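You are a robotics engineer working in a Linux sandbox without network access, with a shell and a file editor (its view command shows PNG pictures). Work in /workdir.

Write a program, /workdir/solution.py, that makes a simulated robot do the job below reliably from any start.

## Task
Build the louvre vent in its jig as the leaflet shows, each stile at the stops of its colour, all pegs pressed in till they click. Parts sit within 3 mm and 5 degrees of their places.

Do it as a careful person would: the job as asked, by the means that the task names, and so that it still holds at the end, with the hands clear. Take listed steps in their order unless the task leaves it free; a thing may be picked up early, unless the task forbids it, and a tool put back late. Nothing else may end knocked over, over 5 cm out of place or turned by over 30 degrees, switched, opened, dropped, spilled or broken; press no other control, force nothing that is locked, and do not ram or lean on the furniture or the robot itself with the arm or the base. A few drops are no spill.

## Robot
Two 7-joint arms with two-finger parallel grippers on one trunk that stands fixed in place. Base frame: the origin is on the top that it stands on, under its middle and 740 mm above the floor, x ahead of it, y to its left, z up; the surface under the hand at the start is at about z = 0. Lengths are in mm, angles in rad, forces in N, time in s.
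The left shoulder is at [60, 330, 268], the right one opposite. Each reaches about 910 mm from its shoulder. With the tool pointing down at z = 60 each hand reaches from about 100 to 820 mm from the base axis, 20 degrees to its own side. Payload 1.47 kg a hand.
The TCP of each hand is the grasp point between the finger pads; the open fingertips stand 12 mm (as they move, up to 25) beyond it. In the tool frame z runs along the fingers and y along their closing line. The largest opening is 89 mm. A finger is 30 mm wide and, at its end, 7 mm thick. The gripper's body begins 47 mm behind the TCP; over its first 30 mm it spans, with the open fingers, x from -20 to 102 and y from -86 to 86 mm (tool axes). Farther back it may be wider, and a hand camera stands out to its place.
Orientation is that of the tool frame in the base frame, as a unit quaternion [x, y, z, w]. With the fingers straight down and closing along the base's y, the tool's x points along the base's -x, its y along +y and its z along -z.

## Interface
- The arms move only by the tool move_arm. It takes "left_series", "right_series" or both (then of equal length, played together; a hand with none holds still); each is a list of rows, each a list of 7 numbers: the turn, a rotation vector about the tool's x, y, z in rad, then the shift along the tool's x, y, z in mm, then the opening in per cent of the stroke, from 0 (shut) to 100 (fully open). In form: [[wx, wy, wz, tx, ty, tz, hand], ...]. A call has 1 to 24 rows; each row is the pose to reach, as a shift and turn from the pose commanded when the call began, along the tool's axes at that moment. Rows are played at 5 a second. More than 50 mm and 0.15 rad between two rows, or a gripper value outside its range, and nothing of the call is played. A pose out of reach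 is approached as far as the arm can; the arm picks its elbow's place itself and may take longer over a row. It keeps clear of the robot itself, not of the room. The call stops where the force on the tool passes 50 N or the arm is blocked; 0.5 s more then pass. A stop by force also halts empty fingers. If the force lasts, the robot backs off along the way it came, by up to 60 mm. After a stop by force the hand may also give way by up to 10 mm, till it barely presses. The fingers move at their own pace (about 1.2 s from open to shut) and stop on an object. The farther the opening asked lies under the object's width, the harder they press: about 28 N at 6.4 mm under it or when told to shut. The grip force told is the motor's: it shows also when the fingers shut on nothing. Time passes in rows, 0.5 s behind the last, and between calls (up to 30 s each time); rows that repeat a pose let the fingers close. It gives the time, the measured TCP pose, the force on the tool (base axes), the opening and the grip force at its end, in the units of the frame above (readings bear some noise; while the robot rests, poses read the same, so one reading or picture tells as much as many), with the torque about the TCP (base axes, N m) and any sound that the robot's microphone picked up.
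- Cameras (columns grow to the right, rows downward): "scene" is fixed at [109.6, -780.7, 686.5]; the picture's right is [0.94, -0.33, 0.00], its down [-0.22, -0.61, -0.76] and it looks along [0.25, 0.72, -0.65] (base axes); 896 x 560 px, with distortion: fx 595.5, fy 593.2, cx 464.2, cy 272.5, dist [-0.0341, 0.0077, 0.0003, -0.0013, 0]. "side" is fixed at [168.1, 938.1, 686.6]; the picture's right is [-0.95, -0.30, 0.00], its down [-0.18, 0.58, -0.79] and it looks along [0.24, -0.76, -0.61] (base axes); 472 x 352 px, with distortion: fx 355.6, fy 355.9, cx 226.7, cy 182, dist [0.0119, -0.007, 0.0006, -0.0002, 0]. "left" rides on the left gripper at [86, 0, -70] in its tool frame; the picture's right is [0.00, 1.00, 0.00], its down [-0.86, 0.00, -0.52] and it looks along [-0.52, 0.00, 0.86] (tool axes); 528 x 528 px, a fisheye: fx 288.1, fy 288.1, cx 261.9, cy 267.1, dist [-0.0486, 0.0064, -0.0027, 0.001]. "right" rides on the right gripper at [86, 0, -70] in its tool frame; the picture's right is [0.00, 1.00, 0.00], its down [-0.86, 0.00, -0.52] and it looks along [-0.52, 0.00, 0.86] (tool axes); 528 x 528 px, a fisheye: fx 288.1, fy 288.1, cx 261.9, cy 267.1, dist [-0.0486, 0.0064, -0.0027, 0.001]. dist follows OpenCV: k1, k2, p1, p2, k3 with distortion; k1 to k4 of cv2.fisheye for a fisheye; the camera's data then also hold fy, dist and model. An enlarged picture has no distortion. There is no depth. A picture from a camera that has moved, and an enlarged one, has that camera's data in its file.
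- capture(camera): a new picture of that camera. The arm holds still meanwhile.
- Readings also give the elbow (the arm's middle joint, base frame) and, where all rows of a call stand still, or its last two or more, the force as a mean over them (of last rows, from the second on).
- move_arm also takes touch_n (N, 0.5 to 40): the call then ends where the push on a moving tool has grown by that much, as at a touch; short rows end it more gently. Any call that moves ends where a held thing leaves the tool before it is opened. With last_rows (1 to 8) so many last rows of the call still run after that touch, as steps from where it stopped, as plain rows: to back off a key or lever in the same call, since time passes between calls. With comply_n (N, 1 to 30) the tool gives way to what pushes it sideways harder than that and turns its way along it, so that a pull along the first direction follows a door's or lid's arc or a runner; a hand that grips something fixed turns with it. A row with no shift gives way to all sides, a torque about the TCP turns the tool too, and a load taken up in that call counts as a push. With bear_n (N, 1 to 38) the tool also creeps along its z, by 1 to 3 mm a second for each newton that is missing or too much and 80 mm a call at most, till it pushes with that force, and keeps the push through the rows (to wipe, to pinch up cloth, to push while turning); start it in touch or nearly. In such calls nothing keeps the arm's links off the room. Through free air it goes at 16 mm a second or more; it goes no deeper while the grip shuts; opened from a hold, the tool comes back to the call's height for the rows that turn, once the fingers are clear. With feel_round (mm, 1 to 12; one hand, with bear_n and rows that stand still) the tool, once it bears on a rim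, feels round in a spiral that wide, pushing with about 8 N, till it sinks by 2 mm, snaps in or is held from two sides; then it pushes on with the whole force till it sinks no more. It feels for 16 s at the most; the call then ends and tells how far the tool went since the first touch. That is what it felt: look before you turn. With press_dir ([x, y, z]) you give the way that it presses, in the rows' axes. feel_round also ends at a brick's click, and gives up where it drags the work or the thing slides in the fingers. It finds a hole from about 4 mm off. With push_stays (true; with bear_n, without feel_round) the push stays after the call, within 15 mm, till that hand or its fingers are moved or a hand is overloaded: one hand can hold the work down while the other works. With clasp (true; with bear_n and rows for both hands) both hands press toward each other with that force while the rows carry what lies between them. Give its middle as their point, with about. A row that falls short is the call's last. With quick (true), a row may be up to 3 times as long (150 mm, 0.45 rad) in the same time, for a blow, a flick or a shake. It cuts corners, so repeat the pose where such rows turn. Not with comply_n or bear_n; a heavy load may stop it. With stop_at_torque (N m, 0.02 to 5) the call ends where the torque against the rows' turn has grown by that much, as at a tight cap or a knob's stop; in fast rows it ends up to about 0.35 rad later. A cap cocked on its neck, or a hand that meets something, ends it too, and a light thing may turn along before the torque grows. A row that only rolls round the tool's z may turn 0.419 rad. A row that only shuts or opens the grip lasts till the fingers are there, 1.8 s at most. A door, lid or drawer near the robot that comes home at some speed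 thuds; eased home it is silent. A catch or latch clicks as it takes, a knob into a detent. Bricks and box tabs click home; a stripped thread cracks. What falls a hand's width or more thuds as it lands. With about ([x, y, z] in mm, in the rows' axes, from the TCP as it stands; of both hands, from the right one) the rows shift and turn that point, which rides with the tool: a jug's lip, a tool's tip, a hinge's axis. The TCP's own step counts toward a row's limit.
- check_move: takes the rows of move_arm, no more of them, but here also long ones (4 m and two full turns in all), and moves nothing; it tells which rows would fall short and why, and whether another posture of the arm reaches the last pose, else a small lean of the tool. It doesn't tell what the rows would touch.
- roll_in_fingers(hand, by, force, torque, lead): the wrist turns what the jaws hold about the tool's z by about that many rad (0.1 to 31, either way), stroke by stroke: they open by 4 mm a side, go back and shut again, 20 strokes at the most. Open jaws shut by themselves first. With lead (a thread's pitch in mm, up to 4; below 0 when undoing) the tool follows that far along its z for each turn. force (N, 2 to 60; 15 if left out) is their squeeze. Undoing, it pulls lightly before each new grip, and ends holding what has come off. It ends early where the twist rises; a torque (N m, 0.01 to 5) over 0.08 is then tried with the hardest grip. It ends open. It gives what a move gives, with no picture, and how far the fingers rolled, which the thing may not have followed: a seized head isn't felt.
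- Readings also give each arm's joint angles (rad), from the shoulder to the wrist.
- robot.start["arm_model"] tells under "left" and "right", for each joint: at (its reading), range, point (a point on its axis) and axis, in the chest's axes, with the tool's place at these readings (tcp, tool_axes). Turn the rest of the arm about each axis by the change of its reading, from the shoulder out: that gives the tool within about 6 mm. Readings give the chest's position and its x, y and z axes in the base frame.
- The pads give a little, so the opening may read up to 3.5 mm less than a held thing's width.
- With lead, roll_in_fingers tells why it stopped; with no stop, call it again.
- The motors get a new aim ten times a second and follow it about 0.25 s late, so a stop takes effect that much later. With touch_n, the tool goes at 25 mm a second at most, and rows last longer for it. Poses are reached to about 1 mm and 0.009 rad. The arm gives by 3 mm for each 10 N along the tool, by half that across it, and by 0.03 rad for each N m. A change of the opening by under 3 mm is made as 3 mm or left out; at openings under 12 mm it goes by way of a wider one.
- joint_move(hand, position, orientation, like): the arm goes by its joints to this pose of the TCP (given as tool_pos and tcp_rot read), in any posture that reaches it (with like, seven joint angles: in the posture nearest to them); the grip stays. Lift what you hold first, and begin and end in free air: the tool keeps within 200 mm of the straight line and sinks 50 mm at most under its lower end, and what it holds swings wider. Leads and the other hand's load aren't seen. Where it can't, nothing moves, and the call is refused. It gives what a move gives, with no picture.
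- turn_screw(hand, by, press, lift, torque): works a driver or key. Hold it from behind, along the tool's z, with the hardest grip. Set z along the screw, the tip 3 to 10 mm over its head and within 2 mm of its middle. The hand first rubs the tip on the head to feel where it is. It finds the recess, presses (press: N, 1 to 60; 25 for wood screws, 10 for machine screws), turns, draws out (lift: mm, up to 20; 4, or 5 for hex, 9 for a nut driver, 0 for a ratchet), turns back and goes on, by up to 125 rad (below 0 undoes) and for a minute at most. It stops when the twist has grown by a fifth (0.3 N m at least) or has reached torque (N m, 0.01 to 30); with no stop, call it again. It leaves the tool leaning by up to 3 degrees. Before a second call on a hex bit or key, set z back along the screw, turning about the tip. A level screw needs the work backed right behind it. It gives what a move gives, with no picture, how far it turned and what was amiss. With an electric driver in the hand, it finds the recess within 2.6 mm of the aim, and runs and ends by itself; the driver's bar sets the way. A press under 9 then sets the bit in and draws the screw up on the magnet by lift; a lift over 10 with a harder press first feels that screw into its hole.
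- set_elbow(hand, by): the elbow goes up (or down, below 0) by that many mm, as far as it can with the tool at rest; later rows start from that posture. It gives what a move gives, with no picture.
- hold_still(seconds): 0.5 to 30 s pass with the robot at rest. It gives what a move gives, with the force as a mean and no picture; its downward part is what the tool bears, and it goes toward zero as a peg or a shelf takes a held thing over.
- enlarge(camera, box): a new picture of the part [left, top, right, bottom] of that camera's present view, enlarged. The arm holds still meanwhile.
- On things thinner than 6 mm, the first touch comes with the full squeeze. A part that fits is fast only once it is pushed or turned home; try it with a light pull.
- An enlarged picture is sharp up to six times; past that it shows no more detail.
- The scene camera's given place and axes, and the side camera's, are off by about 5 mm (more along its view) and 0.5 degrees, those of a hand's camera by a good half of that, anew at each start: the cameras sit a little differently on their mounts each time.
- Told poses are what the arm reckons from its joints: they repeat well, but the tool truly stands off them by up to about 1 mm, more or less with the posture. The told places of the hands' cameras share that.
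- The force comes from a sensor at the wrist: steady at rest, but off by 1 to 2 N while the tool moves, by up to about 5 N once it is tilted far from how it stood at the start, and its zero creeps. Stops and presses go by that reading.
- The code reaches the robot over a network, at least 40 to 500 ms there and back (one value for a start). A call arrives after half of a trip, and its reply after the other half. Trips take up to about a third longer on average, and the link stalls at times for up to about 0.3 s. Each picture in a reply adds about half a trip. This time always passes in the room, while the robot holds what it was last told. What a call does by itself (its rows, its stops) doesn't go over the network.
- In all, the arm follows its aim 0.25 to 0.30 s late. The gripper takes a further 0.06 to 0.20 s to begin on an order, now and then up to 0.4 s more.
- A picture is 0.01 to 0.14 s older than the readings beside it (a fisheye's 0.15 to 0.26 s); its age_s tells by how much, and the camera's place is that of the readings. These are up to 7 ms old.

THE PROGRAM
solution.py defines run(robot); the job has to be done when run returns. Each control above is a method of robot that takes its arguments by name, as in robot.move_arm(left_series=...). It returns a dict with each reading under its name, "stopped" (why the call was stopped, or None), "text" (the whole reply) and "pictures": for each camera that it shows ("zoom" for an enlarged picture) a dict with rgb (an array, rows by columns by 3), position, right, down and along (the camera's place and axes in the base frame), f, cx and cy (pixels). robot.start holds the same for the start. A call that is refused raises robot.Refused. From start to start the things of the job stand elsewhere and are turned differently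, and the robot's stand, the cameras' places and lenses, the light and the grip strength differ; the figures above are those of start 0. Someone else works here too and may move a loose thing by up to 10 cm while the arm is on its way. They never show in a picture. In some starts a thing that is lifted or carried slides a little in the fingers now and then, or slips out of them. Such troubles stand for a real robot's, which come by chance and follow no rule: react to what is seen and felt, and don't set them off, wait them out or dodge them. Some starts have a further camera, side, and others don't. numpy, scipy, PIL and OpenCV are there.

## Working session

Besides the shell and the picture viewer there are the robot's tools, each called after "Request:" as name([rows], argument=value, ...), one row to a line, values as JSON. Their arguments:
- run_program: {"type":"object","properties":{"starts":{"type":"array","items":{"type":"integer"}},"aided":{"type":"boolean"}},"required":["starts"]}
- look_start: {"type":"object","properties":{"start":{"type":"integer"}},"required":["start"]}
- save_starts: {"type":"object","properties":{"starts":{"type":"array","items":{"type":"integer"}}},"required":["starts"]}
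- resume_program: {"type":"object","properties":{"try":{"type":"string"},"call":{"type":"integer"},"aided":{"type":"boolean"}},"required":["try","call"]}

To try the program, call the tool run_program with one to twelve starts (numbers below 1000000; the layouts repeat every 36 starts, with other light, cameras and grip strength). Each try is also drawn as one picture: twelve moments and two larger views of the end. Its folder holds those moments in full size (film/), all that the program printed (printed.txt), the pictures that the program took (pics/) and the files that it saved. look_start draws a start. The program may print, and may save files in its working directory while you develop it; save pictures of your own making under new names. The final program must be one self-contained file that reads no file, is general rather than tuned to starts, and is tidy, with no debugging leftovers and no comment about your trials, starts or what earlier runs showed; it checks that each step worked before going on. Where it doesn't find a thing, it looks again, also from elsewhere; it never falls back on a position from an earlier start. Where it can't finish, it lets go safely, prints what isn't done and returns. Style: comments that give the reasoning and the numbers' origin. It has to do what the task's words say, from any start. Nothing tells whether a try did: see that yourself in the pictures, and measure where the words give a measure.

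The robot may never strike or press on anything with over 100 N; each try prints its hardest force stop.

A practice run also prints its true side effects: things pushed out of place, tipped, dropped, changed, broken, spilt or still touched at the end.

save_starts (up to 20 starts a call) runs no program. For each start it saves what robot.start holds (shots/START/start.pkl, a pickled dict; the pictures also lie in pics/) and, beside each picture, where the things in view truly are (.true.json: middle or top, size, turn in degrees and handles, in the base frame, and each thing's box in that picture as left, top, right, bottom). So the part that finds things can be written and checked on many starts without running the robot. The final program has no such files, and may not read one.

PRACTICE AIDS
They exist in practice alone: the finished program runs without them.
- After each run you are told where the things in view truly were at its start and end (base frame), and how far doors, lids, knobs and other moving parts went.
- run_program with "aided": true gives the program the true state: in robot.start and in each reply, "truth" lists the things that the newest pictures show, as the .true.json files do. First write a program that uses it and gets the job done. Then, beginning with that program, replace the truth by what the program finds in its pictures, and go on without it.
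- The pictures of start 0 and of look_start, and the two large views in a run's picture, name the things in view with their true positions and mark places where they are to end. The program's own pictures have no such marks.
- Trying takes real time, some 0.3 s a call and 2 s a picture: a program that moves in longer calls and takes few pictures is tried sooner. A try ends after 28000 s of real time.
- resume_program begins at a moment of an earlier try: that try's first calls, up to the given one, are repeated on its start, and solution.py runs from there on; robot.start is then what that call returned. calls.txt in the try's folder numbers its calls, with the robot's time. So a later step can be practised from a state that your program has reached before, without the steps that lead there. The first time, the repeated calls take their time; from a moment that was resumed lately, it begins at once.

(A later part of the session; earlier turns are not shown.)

```bash
cd /workdir && cat src/f_bench.py | head -330
```

```text
# ---------------------------------------------------------------------------------------------
# The bench: what stands on it, and how a hand gets about without touching it
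# ---------------------------------------------------------------------------------------------

class Thing:
    def __init__(self, shape, place, fixed=False):
        self.shape, self.place = shape, place
        self.fixed = fixed      # part of the room, or already in its place in the vent
        self.clicked = False
        self.views = []         # of a thing that rests at an unknown height and tilt: where it was found

    @property
    def middle(self):
        return apply(self.place, self.shape.middle)

    @property
    def top(self):
        """The level of the face that is up; at its middle, if the thing is tilted."""
        return self.middle[2] + ((self.shape.body(1e4) - self.shape.middle) @ upward(self.place)).max()

    @property
    def standing(self):
        return self.place[2, 2] > 0.9

    @property
    def faces(self):
        """The faces by which a long part can be lifted, the most upward first. A slat that
        stands or slants may be in a slot or in its grooves, and only comes out by its edge."""
        if self.shape is SLAT and self.place[2, 2] > 0.6:
            return [EZ]
        faces = sorted((EY, -EY, EZ, -EZ), key=lambda face: -self.place[2, :3] @ face)
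        return [face for face in faces if self.place[2, :3] @ face > 0.45]

    def solids(self, grow=0.0):
        return self.shape.solids(self.place, grow)

    def off(self, seat):
        """How far its furthest corner is from where it should be."""
        corners = self.shape.body(1e4)
        return np.linalg.norm(apply(self.place, corners) - apply(seat, corners), axis=1).max()

    def holds(self, peg):
        return peg.standing and distances(peg.middle[None], self.solids())[0] < 12


# How a thing can rest: its pose but for x, y and yaw, the height of its top, and the share of its
# edges that a true find shows (look-alikes stay below it).
Rest = namedtuple("Rest", "pose top share")
RESTS = {
    RED_STILE: [Rest(np.eye(4), 40, 0.6)],
    BLUE_STILE: [Rest(np.eye(4), 40, 0.6)],
    RAIL: [Rest(np.eye(4), 40, 0.62)],
    SLAT: [Rest(shift(z=30), 52, 0.55)],
    BLOCK: [Rest(np.eye(4), BLOCK_TOP, 0.6)],
    BEAD: [Rest(np.eye(4), 12, 0.65)],
    CORNER_PEG: [Rest(shift(z=5) @ turn(EY, np.pi / 2) @ shift(z=-27), 5, 0.68)],
    BUTTON_PEG: [Rest(shift(7, 0, 7.85) @ turn(EY, np.radians(79)) @ shift(z=-26), 6, 0.52),    # on tip and head
                 Rest(shift(7, 0, 8) @ turn(EY, np.pi / 2) @ shift(z=-26), 8, 0.52)],           # on its head's side
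}


def rolled(shape, half_height, quarters):
    return Rest(shift(z=half_height) @ turn(EX, quarters * np.pi / 2) @ shift(z=-shape.middle[2]), 2 * half_height, 0.58)


FALLEN = {shape: rests[:1] for shape, rests in RESTS.items()}       # how it can rest after a fall
FALLEN[SLAT] = [rolled(SLAT, 4, 1), Rest(shift(z=18), 40, 0.58)]
FALLEN[RAIL] += [rolled(RAIL, 15, 1), rolled(RAIL, 20, 2)]
for stile in (RED_STILE, BLUE_STILE):
    FALLEN[stile] += [rolled(stile, 16, 1), rolled(stile, 16, -1), rolled(stile, 20, 2)]
for peg in (CORNER_PEG, BUTTON_PEG):        # one that slips out upright may land on its flat tip
    FALLEN[peg].append(Rest(np.eye(4), peg.length, 0.58))
LEVELS = (0, PLATE, 24, 38, FRAME_TOP, FRAME_TOP + 12)      # tops that a part may fall on
SURE = 0.8      # the mark of a fallen thing that is plainly seen; look-alikes stay well below it
KIT = {RED_STILE: 1, BLUE_STILE: 1, RAIL: 2, SLAT: 5, BLOCK: 1, BEAD: 2, CORNER_PEG: 4, BUTTON_PEG: 4}


def in_axes_of(place, turns, shifts):
    """A spread that is given about and along the bench's axes, in the axes of a thing."""
    mix = place[:3, :3].T ** 2
    return np.sqrt(np.r_[mix @ np.square(turns), mix @ np.square(shifts)])


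class Bench:
    def __init__(self, robot):
        self.both = [Arm(robot, side) for side in ("right", "left")]
        self.arms = self.both           # those that can work at the jig
        self.back = np.inf              # the hands keep in front of this x
        self.active = None
        self.things = []

    def all(self, shape, fixed=None):
        return [thing for thing in self.things if thing.shape is shape and fixed in (None, thing.fixed)]

    def solids(self, *but, seen=np.eye(4)):
        """The boxes of all things but some, for what they hide. seen is where the jig appears."""
        return [(seen @ middle, half) for thing in self.things if thing not in but and thing.shape is not POST
                for middle, half in thing.solids(-0.25)]

    # ----- Getting about

    def room(self, tool, gap, but=None, load=()):
        """How far the hand, and the boxes that it carries, stay from all other things."""
        boxes = [*hand_boxes(gap), *load]
        middles = np.array([(tool @ middle)[:3, 3] for middle, _ in boxes])
        spans = np.array([np.abs((tool @ middle)[:3, :3]) @ half for middle, half in boxes])
        heights = (middles - spans)[:, 2]
        # The fingers may come down to the bench itself, within its error and that of what they are to take.
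        if heights[:4].min() < min(0, but.shape.lowest(but.place) if but else 0) - 1:
            return heights.min()
        room = min(60, heights[4:].min(), self.back - (middles + spans)[:, 0].max())
        for thing in self.things:
            if thing is not but and np.linalg.norm(thing.place[:3, 3] - tool[:3, 3]) < thing.shape.radius + 330:
                centre = apply(inv(tool), thing.place[:3, 3])[None]
                near = [one for one in (load if thing.shape is POST else boxes)
                        if distances(centre, [one])[0] < thing.shape.radius + room]
                if near:
                    room = min(room, distances(apply(inv(tool) @ thing.place, thing.shape.skin), near).min())
                if near and room < 12:      # a finger's corner may point between the skin's points
                    room = min(room, distances(apply(tool, finger_corners(gap)), thing.solids()).min())
        return room

    def peg_routes(self, arm, goal, load):
        """A peg that slips out must neither fall between the slats nor roll far. So it is carried
        round the vent, not over it, and as low as things allow."""
        def tip(tool):
            return (tool @ inv(arm.grip))[:3, 3]

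        parts, lines = np.linspace(0, 1, 20), []
        ring = [(x, y) for x in (-140, 140) for y in (-165, 165, tip(goal)[1])]
        for vias in itertools.chain(*(itertools.permutations(ring, count) for count in range(3))):
            corners = np.array([tip(arm.aimed)[:2], *vias, tip(goal)[:2]])
            marks = np.r_[0, np.cumsum(np.linalg.norm(np.diff(corners, axis=0), axis=1))]
            line = np.array([np.interp(parts * marks[-1], marks, values) for values in corners.T]).T
            over_vent = ramp((np.abs(line) - (107, 132)).max(1), 25, -25).mean()
            lines.append((marks[-1] * (1 + 6 * over_vent), len(lines), line))
        turning = [arm.blend(arm.drawn_in(arm.aimed), arm.drawn_in(goal), part) for part in parts]
        for _, _, line in sorted(lines)[:3]:
            level = [pose((*spot, 0) - tip(tool)) @ tool for spot, tool in zip(line, turning)]
            heights = [next((z for z in range(25, 200, 15) if self.room(shift(z=z) @ tool, arm.gap, arm.load, load) >= 20),
                            np.inf) for tool in level]
            if max(heights) < np.inf:
                way = [shift(z=z) @ tool for z, tool in zip(ndimage.maximum_filter1d(heights, 3), level)]
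                if max(map(arm.strain, way)) < np.inf:
                    yield way + [goal]

    def routes(self, arm, goal, gap):
        """Ways up, across and down: first the low ones that keep 25 mm from everything, then the freest.
        The way that does not rise at all is for a hand that has to stay under the other arm's shoulder."""
        load = arm.load.shape.solids(inv(arm.grip)) if arm.load else ()
        start, tight = arm.aimed, []
        short = apart(start, goal) < 150 and angle_apart(start, goal) < 0.3
        if apart(start, goal) < 12 and angle_apart(start, goal) < 0.1:
            yield [goal]
        if arm.load and isinstance(arm.load.shape, Peg):
            yield from self.peg_routes(arm, goal, load)
        for height, round_about in itertools.product((110, 140, 170, 230, 340, 0), (False, True)):
            up, down = (shift(z=max(0, height - end[2, 3])) @ end for end in (start, goal))
            across = (up, down) if short else (arm.drawn_in(up), arm.drawn_in(down))
            way = distinct([up, across[0], *[arm.detour(*across)] * round_about, across[1], down])
            steps = arm.between(way, 35, 0.3)[:-1]
            room = min([self.room(tool, gap, arm.load, load) for tool in steps], default=60)
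            cramped = any(arm.cramp(tool) > 0 for tool in steps)
            way = distinct([start, *way, goal])[1:] or [goal]
            if room >= 25 and not cramped:
                yield way
            else:
                tight.append((min(room, 25) - 10 * cramped, -len(tight), way))
        tight.sort(reverse=True)
        yield from (way for room, _, way in tight if room >= min(8, tight[0][0]))

    def travel(self, arm, goal, opening=None):
        self.use(arm)
        for _ in range(3):
            routes = self.routes(arm, goal, max(arm.gap, opening or 0))
            first = next(routes)
            way = next(filter(arm.can_follow, itertools.chain([first], routes)), first)
            arm.sweep(*way, goal, opening=opening)      # the last pose twice, to come to rest
            arm.raise_elbow()
            if apart(arm.tool, goal) < 2.5 and angle_apart(arm.tool, goal) < 0.03:
                return
            if arm.wound:
                self.freshen(arm)
        raise Trouble(f"the {arm.side} hand fell short of its aim")

    def park(self, arm):
        """Out to the arm's own side, 330 mm up: higher than the leaflets, clear of the other arm."""
        bearing = 1.0 if arm.side == "left" else -1.0
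        goal = inv(arm.origin) @ flat(*arm.told_shoulder[:2], 330, bearing) @ shift(330) @ HALF_TURN @ DOWN
        for again in range(3):
            if apart(arm.tool, goal) > 20:
                if arm.wound and (again or arm.tool[2, 3] > 200):
                    arm.move(shift(z=40) @ arm.aimed)
                    arm.roll_back()
                routes = self.routes(arm, goal, arm.gap)
                first = next(routes)
                arm.sweep(*next(filter(arm.can_follow, itertools.chain([first], routes)), first))
                arm.raise_elbow()

    def freshen(self, arm):
        """Untangle an arm's joints where there is room for it."""
        self.use(arm)
        self.park(arm)
        if arm.tool[2, 3] > 250:
            arm.unwind()

    def use(self, arm):
        """One arm works at a time."""
        if arm is not self.active:
            for other in self.both:
                if other is not arm:
                    self.park(other)
            self.active = arm

    def view_pose(self, arm, point, distance, yaw, slant):
        """The camera looks at the point from that far, slant rad off the plumb line."""
        tool = turn(EZ, yaw) @ turn(EY, np.arctan2(-arm.camera[0, 2], arm.camera[2, 2]) - slant) @ DOWN
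        return pose(point - distance * (tool @ arm.camera)[:3, 2] - (tool @ arm.camera)[:3, 3]) @ tool

    def look_over(self, point, height):
        """Bring a camera over a point, or as near to that as a hand gets. Returns its arm, or None."""
        options = []
        for arm, yaw, back in itertools.product(self.arms, np.arange(12) * np.pi / 6, (0, 70, 140, 210)):
            spot = point[:2] + back * unit(arm.shoulder[:2] + (380, 0) - point[:2])
            # The hand hides what lies far toward the fingers, so the point is kept 12 degrees
            # from the camera's plumb line.
            tool = flat(*spot, height + CAMERA_AT[2], yaw) @ shift(CAMERA_AT[0] - 0.2 * height) @ DOWN
            cost = arm.strain(tool) + back / 25 + 2.5 * (arm is not self.active) + angle_apart(arm.tool, tool) / 4
            options.append((cost, len(options), arm, tool))
        for cost, _, arm, tool in sorted(options):
            if cost < np.inf and self.room(tool, FULL_GAP) > 25:
                self.use(arm)
                if arm.reaches([tool]):
                    with contextlib.suppress(Trouble):      # a view from short of it will do
                        self.travel(arm, tool, FULL_GAP)
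                    return arm
        return None

    # ----- The jig, and each camera's calibration on it

    def jig_views(self):
        """The pictures from the start, then new ones from high up, near and far from each shoulder."""
        for arm in self.arms:
            yield arm.first_view
        for arm, (x, y) in itertools.product(self.arms, ((340, -200), (340, 100), (480, -100))):
            side = 1 if arm.side == "left" else -1
            self.travel(arm, flat(*(arm.shoulder[:2] + (x, y * side)), 380, np.pi) @ DOWN, FULL_GAP)
            yield arm.look()

    def find_jig(self):
        """From here on, all poses are in the jig's frame."""
        for arm in self.both:
            arm.roll_back()
        for view in self.jig_views():
            plan = Plan(view, view.eye + 100 * view.frame[:3, 2], 420, PLATE, 2.0)
            for guess in itertools.islice(plan.search(JIG, np.eye(4), 0.04), 2):
                guess = max(guess, guess @ HALF_TURN, key=lambda place: plan.looks_like(JIG, place, np.mean))
                place, share = fit([view], JIG, guess, [0.005, 0.005, 0.04, 5, 5, 4], 5)
                if share > 0.55 and plan.looks_like(JIG, place, np.mean) > 0.3:
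                    origin = flat(*place[:2, 3], 0, yaw_of(place))
                    for arm in self.arms:
                        arm.origin = origin
                    feet = [(0, 0)] + [arm.told_shoulder[:2] for arm in self.arms]
                    self.things = [Thing(JIG, np.eye(4), True)]
                    self.things += [Thing(POST, inv(origin) @ shift(*foot), True) for foot in feet]
                    return
        raise Trouble("the jig was not found")

    def find_leaflet(self):
        """It is the one tall thing near the work. Until it is found, the hands stay above it."""
        for spot in ((60, 0), (100, -150), (100, 150)):
            arm = self.look_over(np.array(spot, float), 420)
            if arm is None:
                continue
            view = arm.look()
            plan = Plan(view, (150, spot[1]), 400, 0, 3.0)
            for guess in itertools.islice(plan.search(LEAFLET, np.eye(4), 0.03), 3):
                # Its long lower edge makes the search vague about where along it the leaflet stands.
                guesses = [guess @ shift(y=y) for y in (0, 30, -30, 60, -60)]
                place, share = best_fit([view], LEAFLET, guesses, [0.002, 0.03, 0.04, 20, 20, 1], 18, enough=0.88)
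                if share > 0.78:
                    self.things.append(Thing(LEAFLET, place, True))
                    self.back = place[0, 3] + LEAFLET_FOOT      # a wall stands somewhere behind it
                    return
        raise Trouble("the leaflet was not found")

    def sight_jig(self, arm):
        """Measure the jig from several sides and slants: pairs of the camera's told pose and the jig's
        pose before the camera. The bench round the jig also gives this camera's colour cast."""
        outward = np.arctan2(*-arm.shoulder[1::-1]) + np.pi
        bench = lattice(box(-170, 170, -200, 200, 0, 0), 10)
        bench = bench[distances(bench, JIG.boxes) > 15]
        sightings, colours = [], []
        for twist, slant in ((1.7, 0.15), (1.7, 0.85), (0, 0.55), (0, 0.1), (-1.7, 0.15), (-1.7, 0.85)):
            tools = [self.view_pose(arm, PLATE * EZ + np.r_[out * unit(-arm.shoulder[:2]), 0], 270, outward + twist, slant)
                     for out in (0, 50, -50, 100)]
            tool = min(tools, key=arm.strain)
            if arm.strain(tool) == np.inf or self.room(tool, FULL_GAP) < 25:
                continue
            self.use(arm)
            if arm.wound:
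                self.freshen(arm)
            if not arm.reaches([tool]):
                continue
            self.travel(arm, tool, FULL_GAP)
            view, others = arm.look(), self.solids(*self.all(JIG))
            place, _ = fit([view], JIG, np.eye(4), [0.02] * 3 + [8] * 3, 10, others)
            place, share = fit([view], JIG, place, [0.02] * 3 + [8] * 3, 2, others)
            if share > 0.45:
                sightings.append((view.told, inv(view.frame) @ place))
                colours.append(view.sample(view.rgb, view.pixels(bench))[view.sees(bench)])
                arm.tint = np.median(np.vstack(colours), axis=0) + 2
        return sightings

    def calibrate(self, arm, sightings, doubt):
        """The camera's true place on the hand, and the jig's in this arm's reckoning: only the right
        camera place makes all sightings agree. doubt is how far the jig may be off, in mm."""
        spread = np.repeat([0.006, 4, doubt / 1000, doubt], 3)

        def misses(twelve):
            mount, origin = from_six(twelve[:6]), arm.origin @ from_six(twelve[6:])
            errors = [to_six(inv(origin) @ camera @ mount @ jig) / ([0.002] * 3 + [0.4] * 3) for camera, jig in sightings]
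            return np.concatenate([*errors, twelve / spread])

        twelve = np.zeros(12)
        for loss in ("soft_l1", "cauchy"):      # the second all but ignores a view that was misread
            twelve = optimize.least_squares(misses, twelve, x_scale=([0.01] * 3 + [1] * 3) * 2, loss=loss, f_scale=2).x
        arm.mount, arm.origin = from_six(twelve[:6]), arm.origin @ from_six(twelve[6:])
        note("calib", arm.side, len(sightings), twelve[:3] * 1000, twelve[3:6], twelve[6:9] * 1000, twelve[9:], np.abs(misses(np.r_[twelve[:6], np.zeros(6)]))[:-12].reshape(-1, 6).max(1, initial=0))
```

```bash
cd /workdir && cat src/f_bench.py | tail -n +331
```

```text
    def calibrate_arms(self):
        """An arm that hardly gets to the jig takes the other's reckoning of it, and only relays stray parts."""
        sightings = {arm: self.sight_jig(arm) for arm in self.both[::-1]}
        able = [arm for arm in sightings if len(sightings[arm]) >= 4]
        if not able:
            raise Trouble("no hand gets round the jig to measure it")
        self.arms = able
        for arm in able:
            self.calibrate(arm, sightings[arm], 100)
        for arm in set(self.both) - set(able):
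            arm.origin = able[0].origin
            self.calibrate(arm, sightings[arm], 1)

    # ----- The loose parts

    def guesses_for(self, view, thing):
        """Poses near a resting thing's own to start fits from, since a fit may catch a wrong edge."""
        shape = thing.shape
        if not isinstance(shape, Peg):
            return [thing.place @ shift(x, y) for x, y in ((0, 0), (0, 3.5), (0, -3.5), (6, 0), (-6, 0), (0, 7), (0, -7))]
        if thing.standing or thing.views:
            return [thing.place @ shift(x, y) for x, y in itertools.product((0, 2.5, -2.5), repeat=2)]
        # A lying peg rolls, and its shadow is as dark as itself: it is searched for anew.
        plan, middle = Plan(view, thing.middle, 1.1 * shape.length, thing.middle[2], 0.6), shift(z=shape.length / 2)
        finds = []
        for rest in RESTS[shape]:
            places = itertools.islice(plan.search(shape, rest.pose, 0.07), 4)
            finds += [place @ middle for place in places if apart(place @ middle, thing.place @ middle) < 15][:1]
        if shape is CORNER_PEG:     # its two ends look much alike
            finds += [place @ turn(EX, np.pi) for place in finds]
        return [place @ shift(y=aside) @ turn(EX, swing) @ inv(middle)
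                for aside in (0, 1.3, -1.3, 2.6, -2.6) for swing in (0, 0.08, -0.08) for place in finds] or [thing.place]

    def measure(self, view, thing, reach, widely=False, but=None):
        """Fit a resting thing anew. Returns its pose and the share of its edges that were found."""
        spin = min(0.1, reach / thing.shape.radius)
        in_hole = isinstance(thing.shape, Peg) and thing.standing
        tilt, rise = (0.1, 6) if thing.views else (0.05, 2) if in_hole else (0.01, 1)
        spread = in_axes_of(thing.place, (tilt, tilt, spin), (reach, reach, rise))
        if thing.shape is SLAT and thing.standing and not thing.views:
            spread[[0, 1, 5]] = 0.06, 0, 0.4 * reach        # its slot in the rack lets it lean, but holds it level
        guesses = self.guesses_for(view, thing) if widely else [thing.place]
        views = [view] + [other for other in thing.views if other is not view]
        return best_fit(views, thing.shape, guesses, spread, reach, self.solids(thing, but))

    def overlaps(self, shape, place, depth=1.5):
        """The things that this one would be sunk into, with its skin or with its very core."""
        skin, core = apply(place, shape.skin), np.array([middle[:3, 3] for middle, _ in shape.solids(place)])
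        return [thing for thing in self.things if (thing.shape, shape) != (RACK, SLAT)
                and ((distances(skin, thing.solids()) < -depth).mean() > 0.03 or distances(core, thing.solids()).min() < -1)]

    def look_at(self, arm, thing):
        if isinstance(thing.shape, Peg):
            return arm.look(apply(thing.place, thing.shape.body(1e4) * 1.3))
        return arm.look()

    def search(self, arm, view, shape, centre, radius):
        """Add to the known things what the view shows of this shape."""
        small = isinstance(shape, Peg)
        for rest in RESTS[shape]:
            plan, known = Plan(view, centre, radius, rest.top, 1.25 if small else 2.0), self.solids()
            guesses = (Thing(shape, guess) for guess in plan.search(shape, rest.pose, 0.13 if small else 0.04))
            guesses = (thing for thing in itertools.islice(guesses, 60)
                       if not hidden(np.array([[*thing.middle[:2], rest.top]]), view.eye, known)[0])
            finds = []
            for thing in itertools.islice(guesses, KIT[shape] + 4):
                thing.place, share = self.measure(view, thing, 2.0 if small else 5.0)
                looks = plan.looks_like(shape, thing.place)
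                in_sight = view.sees(apply(thing.place, shape.skin)).mean()
                note("cand", shape.name, thing.middle, share, looks, in_sight) if share > 0.4 and looks > 0.1 else 0
                if share > (0.42 if small else rest.share) and looks > 0.25 and in_sight > 0.85 and thing.middle[0] < self.back:
                    finds.append((share + looks / 4, len(finds), thing))
            for _, _, thing in sorted(finds, reverse=True):
                if len(self.all(shape)) == KIT[shape] or self.overlaps(shape, thing.place):
                    continue
                if small:
                    # A peg is only some 30 pixels long, and shadows pass for one. Enlarged, they don't.
                    close = self.look_at(arm, thing)
                    thing.place, share = self.measure(close, thing, 1.5, widely=True)
                    note("close", thing.middle, share)
                    show(close, [thing], "close")
                    if share < rest.share or self.overlaps(shape, thing.place):
                        continue
                self.things.append(thing)

    def fallen_guesses(self, view, shape, centre):
        """The likeliest poses for each way in which the shape can rest, at each level."""
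        small, known = isinstance(shape, Peg), [(middle, half + 2) for middle, half in self.solids()]
        for rest, level in itertools.product(FALLEN[shape], LEVELS):
            plan = Plan(view, centre, 150 + shape.radius, level + rest.top, 1.25 if small else 2.0)
            places = itertools.islice(plan.search(shape, shift(z=level) @ rest.pose, 0.13 if small else 0.04), 30)
            yield from itertools.islice((place for place in places if not hidden(
                np.array([[*apply(place, shape.middle)[:2], plan.z + 3]]), view.eye, known)[0]),
                1 + KIT[shape] - len(self.all(shape)))

    def settle(self, thing):
        """Fit a long thing to all its views: one view leaves open how high it lies and how it is
        tilted. So it is lifted and swung about its top, again and again while that helps."""
        share, others = 0.0, self.solids()
        rolls = (0.4, 0.8) if thing.shape is SLAT else (0.4,)
        for _ in range(4):
            ray, along = unit(thing.middle - thing.views[-1].eye), thing.place[:3, 0]
            top = pose((*thing.middle[:2], thing.top))
            swings = [0.15 * np.cross(EZ, along), *np.outer(rolls, along)]
            guesses = [pose(far * ray) @ top @ turn(swing) @ inv(top) @ thing.place
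                       for swing in [0 * along, *swings, *np.negative(swings)] for far in (0, 9, -9)]
            spread = in_axes_of(thing.place, (0.2, 0.2, 0.06), (6, 6, 10))
            thing.place = best_fit(thing.views, thing.shape, guesses, spread, 6.0, others)[0]
            before, (thing.place, share) = share, fit(thing.views, thing.shape, thing.place, spread, 3.0, others)
            if not max(before + 0.03, 0.3) < share < 0.75:
                break

    def known_edges(self, view):
        """The edges of all known things in a view: their points, pixels, tangents, and how well they show."""
        edges = [(np.zeros((0, 3)), np.zeros((0, 2)), np.zeros((0, 2)), np.zeros(0))]
        for thing in self.things:
            points, pixels, tangents, scale, _ = drawn_edges(view, thing.shape, thing.place, self.solids(thing))
            edges.append((apply(thing.place, points), pixels, tangents, edge_marks(view, pixels, tangents, scale)))
        return [np.concatenate(column) for column in zip(*edges)]

    def own_share(self, view, thing, known):
        """The share of a find's edges that show. Edges that belong to known things count for
        little. Those that show where it should hide them count against it, as do ends out of sight."""
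        points, known_pixels, known_tangents, known_marks = known
        _, pixels, tangents, scale, lengthwise = drawn_edges(view, thing.shape, thing.place, self.solids(thing))
        marks = edge_marks(view, pixels, tangents, np.maximum(0.25 * scale, 1.0))
        ways = (known_pixels - pixels[:, None]) / scale[:, None, None]
        along, across = (np.abs(np.einsum("ikc,ic->ik", ways, axis)) for axis in (tangents, tangents[:, ::-1] * (1, -1)))
        borrowed = ((across < 1.3) & (along < 2.5) & (np.abs(tangents @ known_tangents.T) > 0.97)).any(1)
        through = known_marks[hidden(points, view.eye, thing.solids(-1.5))]
        share = share_of(np.where(borrowed, np.minimum(marks, 0.35), marks), lengthwise)
        share *= 1 - 0.4 * overshoot(view, thing.shape, thing.place, self.solids(thing))
        unseen = 1 - view.sees(apply(thing.place, thing.shape.body(1e4))).mean()
        return share - 0.6 * np.maximum(through - 0.3, 0).sum() / (len(through) + 8) - 0.4 * unseen

    def search_fallen(self, arm, views, shape, centre, hints):
        """What may have come to rest anywhere near centre, on its side or on other things, each
        with a mark. hints are poses in a seat or a slot that it may have dropped into."""
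        small, view, rough = isinstance(shape, Peg), views[-1], []
        known = [self.known_edges(one) for one in views]
        hints = [hint for hint in hints if view.sees(hint[None, :3, 3])[0]]
        for guess in hints + list(self.fallen_guesses(view, shape, centre)):
            thing = Thing(shape, guess)
            thing.views = [view]
            thing.place, share = self.measure(view, thing, 2.0 if small else 6.0)
            if share > 0.25 and self.could_rest(thing, hints, 12):
                rough.append((self.own_share(view, thing, known[-1]) + self.colour_mark(view, thing) / 3, len(rough), thing))
        finds, tried = [], []
        for _, _, thing in sorted(rough, reverse=True):
            corners = apply(thing.place, shape.body(1e4))
            if len(tried) == 8 or any(np.linalg.norm(corners[:, None] - other, axis=2).min(1).max() < 5 for other in tried):
                continue
            tried.append(corners)
            if small:
                thing.views = [self.look_at(arm, thing)]
                thing.place, _ = self.measure(thing.views[0], thing, 1.5, widely=True)
                share = self.own_share(thing.views[0], thing, self.known_edges(thing.views[0]))
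            else:
                thing.views = list(views)
                self.settle(thing)
                share = np.mean([self.own_share(one, thing, edges) for one, edges in zip(views, known)])
            looks = self.colour_mark(view, thing)
            note("fallen", shape.name, to_six(thing.place), share, looks, self.could_rest(thing, hints, 3.5), self.would_topple(thing))
            if share > 0.35 and looks > 0.2 and self.could_rest(thing, hints, 3.5):
                finds.append((share + looks / 5 - 0.15 * self.would_topple(thing), thing))
        return finds

    def colour_mark(self, view, thing):
        if isinstance(thing.shape, Peg) and thing.standing:
            return 0.5      # its colours do not show from above
        plan = Plan(view, thing.middle, thing.shape.radius + 40, thing.top, 1.25 if isinstance(thing.shape, Peg) else 2.0)
        # Only its tag tells one stile from the other, so none of its colours may be amiss.
        return plan.looks_like(thing.shape, thing.place, min if thing.standing and not thing.shape.symmetric else np.mean)

    def could_rest(self, thing, hints, slack):
        """Whether the thing is borne by something and sunk into nothing, within slack mm."""
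        points, sunk = apply(thing.place, thing.shape.skin), self.overlaps(thing.shape, thing.place, slack)
        if any(apart(thing.place, hint) < 8 and abs(thing.place[:3, 2] @ hint[:3, 2]) > 0.97 for hint in hints):
            # Holes and grooves are not left out of the boxes, so a part in its seat overlaps them.
            return not any(other.shape is thing.shape for other in sunk)
        lowest = points[:, 2].min()
        return not sunk and lowest > -slack and min(lowest, distances(points, self.solids()).min()) < slack

    def would_topple(self, thing):
        """Whether the thing's middle lies clearly outside the points that may bear it."""
        points = apply(thing.place, thing.shape.skin)
        heights = np.minimum(points[:, 2], distances(points, self.solids(thing)))
        feet = points[heights < max(heights.min(), 0) + 3.5, :2].astype(np.float32)
        return cv2.pointPolygonTest(cv2.convexHull(feet), thing.middle[:2].tolist(), True) < -4

    def search_block(self):
        """Which pegs stand in the block's holes."""
        for block in self.all(BLOCK):
            arm = self.look_over(block.middle, 210)
            view = arm.look(np.vstack([apply(shift(z=z) @ block.place, BLOCK.body(1e4)) for z in (0, 38)]))
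            block.place = max((self.measure(view, Thing(BLOCK, block.place @ spin), 4.0, but=block) for spin in (np.eye(4), HALF_TURN)),
                              key=lambda result: result[1])[0]
            top = np.median(view.brightness(apply(block.place, [(x, 0, BLOCK_TOP) for x in BLOCK_HOLES])))
            for x, y in itertools.product(BLOCK_HOLES, (18, -18)):
                foot = block.place @ shift(x, y, BLOCK_FLOOR)
                # A pale peg fills its hole with light; a black one shows by its outline.
                light = np.median(view.brightness(apply(foot, lattice(box(-2, 2, -2, 2, 12, 12), 2)))) / top
                share = fit([view], BUTTON_PEG, foot, [0.03, 0.03, 0, 0.7, 0.7, 0.7], 1.5, block.solids(-0.25))[1]
                shape = CORNER_PEG if y > 0 and light > 0.45 else BUTTON_PEG if share > 0.5 else None
                note("hole", x, y, light, share)
                if shape in self.missing(KIT) and self.overlaps(shape, foot) in ([], [block]):
                    self.things.append(Thing(shape, foot))

    def missing(self, shapes):
        return [shape for shape in shapes if len(self.all(shape)) < KIT[shape]]

    def survey(self, shapes, near, height, looks):
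        """Look over a point, then over the bench round it, until nothing of these shapes is missing."""
        grid = np.array(list(itertools.product((-120, 60, 240), (-440, -250, 0, 250, 440))), float)
        near = np.array(near[:2], float)
        spots = sorted((spot for spot in grid if np.linalg.norm(spot - near) > 60),
                       key=lambda spot: np.linalg.norm(spot - near))
        for spot in [near, *spots][:looks]:
            if not self.missing(shapes):
                break
            arm = self.look_over(spot, height)
            view = arm and arm.look()
            for shape in self.missing(shapes) if arm else ():
                self.search(arm, view, shape, spot, 1.1 * height)

    def find_again(self, lost, hints):
        """Look for a thing that was moved or fell: from above its last place, then from round about."""
        shape, count, small = lost.shape, len(self.all(lost.shape)), isinstance(lost.shape, Peg)
        if small and lost.standing and distances(lost.place[None, :3, 3], [
                one for block in self.all(BLOCK) for one in block.solids()])[0] < 0:
            # It stood in the block, which may have been moved with all that stands in it.
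            self.things = [thing for thing in self.things if thing.shape is not BLOCK
                           and (thing.fixed or not isinstance(thing.shape, Peg) or not thing.standing)]
            self.survey([BLOCK], lost.middle, 300, 5)
            self.search_block()
        views, finds = [], []
        for aside in ((-60, 50), (20, -30), (-70, -110), (70, 110), (-130, 60), (90, -120)):
            if len(self.all(shape)) > count or any(mark > SURE for mark, _ in finds):
                break
            centre = max([(0.6, lost), *finds], key=lambda find: find[0])[1].middle
            arm = self.look_over(centre[:2] + aside, 270)
            if not arm:
                continue
            view = arm.look()
            views = [*views[-1:], view]
            # Whatever moved this thing may have moved its neighbours.
            for thing in [thing for thing in self.things if not thing.fixed and apart(thing.place, lost.place) < 160]:
                if (not (isinstance(thing.shape, Peg) and thing.standing) and thing.shape is not BLOCK
                        and view.sees(apply(thing.place, thing.shape.skin)).all()
                        and not self.confirm(arm, thing, 3.0, widely=not isinstance(thing.shape, Peg), view=view)):
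                    self.things.remove(thing)
                    count -= thing.shape is shape
            for other in self.missing(KIT):
                if other is not shape or small:
                    self.search(arm, view, other, lost.middle, 300)
            # A long part's height takes two views to tell; a peg's shows by its size when enlarged.
            if len(self.all(shape)) <= count and (len(views) > 1 or small):
                finds += self.search_fallen(arm, views, shape, centre, hints)
        if small and len(self.all(shape)) <= count and not any(mark > SURE for mark, _ in finds):
            self.survey([shape], lost.middle, 300, 16)      # it may have rolled a long way
        for mark, thing in sorted(finds, key=lambda find: -find[0]):
            # More than one is missing where the rack was moved; then all of them show equally well.
            if (shape in self.missing(KIT) and (mark > SURE or len(self.all(shape)) <= count)
                    and not any(other.shape is shape for other in self.overlaps(shape, thing.place))):
                self.things.append(thing)
                show(thing.views[-1], [thing], "fallen")

    def confirm(self, arm, thing, reach, widely=False, view=None, least=0.5):
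        """Measure a resting thing from where the hand is. False if it is not there any more."""
        if view is None or isinstance(thing.shape, Peg):
            view = self.look_at(arm, thing)
        place, share = self.measure(view, thing, reach, widely)
        if thing.views:     # they help to place it, but only the new view tells that it is still there
            share = fit([view], thing.shape, place, np.zeros(6), reach, self.solids(thing))[1]
        note("confirm", thing.shape.name, arm.side, share, to_six(inv(thing.place) @ place))
        show(view, [Thing(thing.shape, place)], "take")
        # A pale peg hardly stands out from its block, nor a fallen part from the vent.
        if share > min(least, 0.3 if thing.shape is CORNER_PEG and thing.standing else 0.4 if thing.views else 1):
            thing.place = place
            return True
        return False
```

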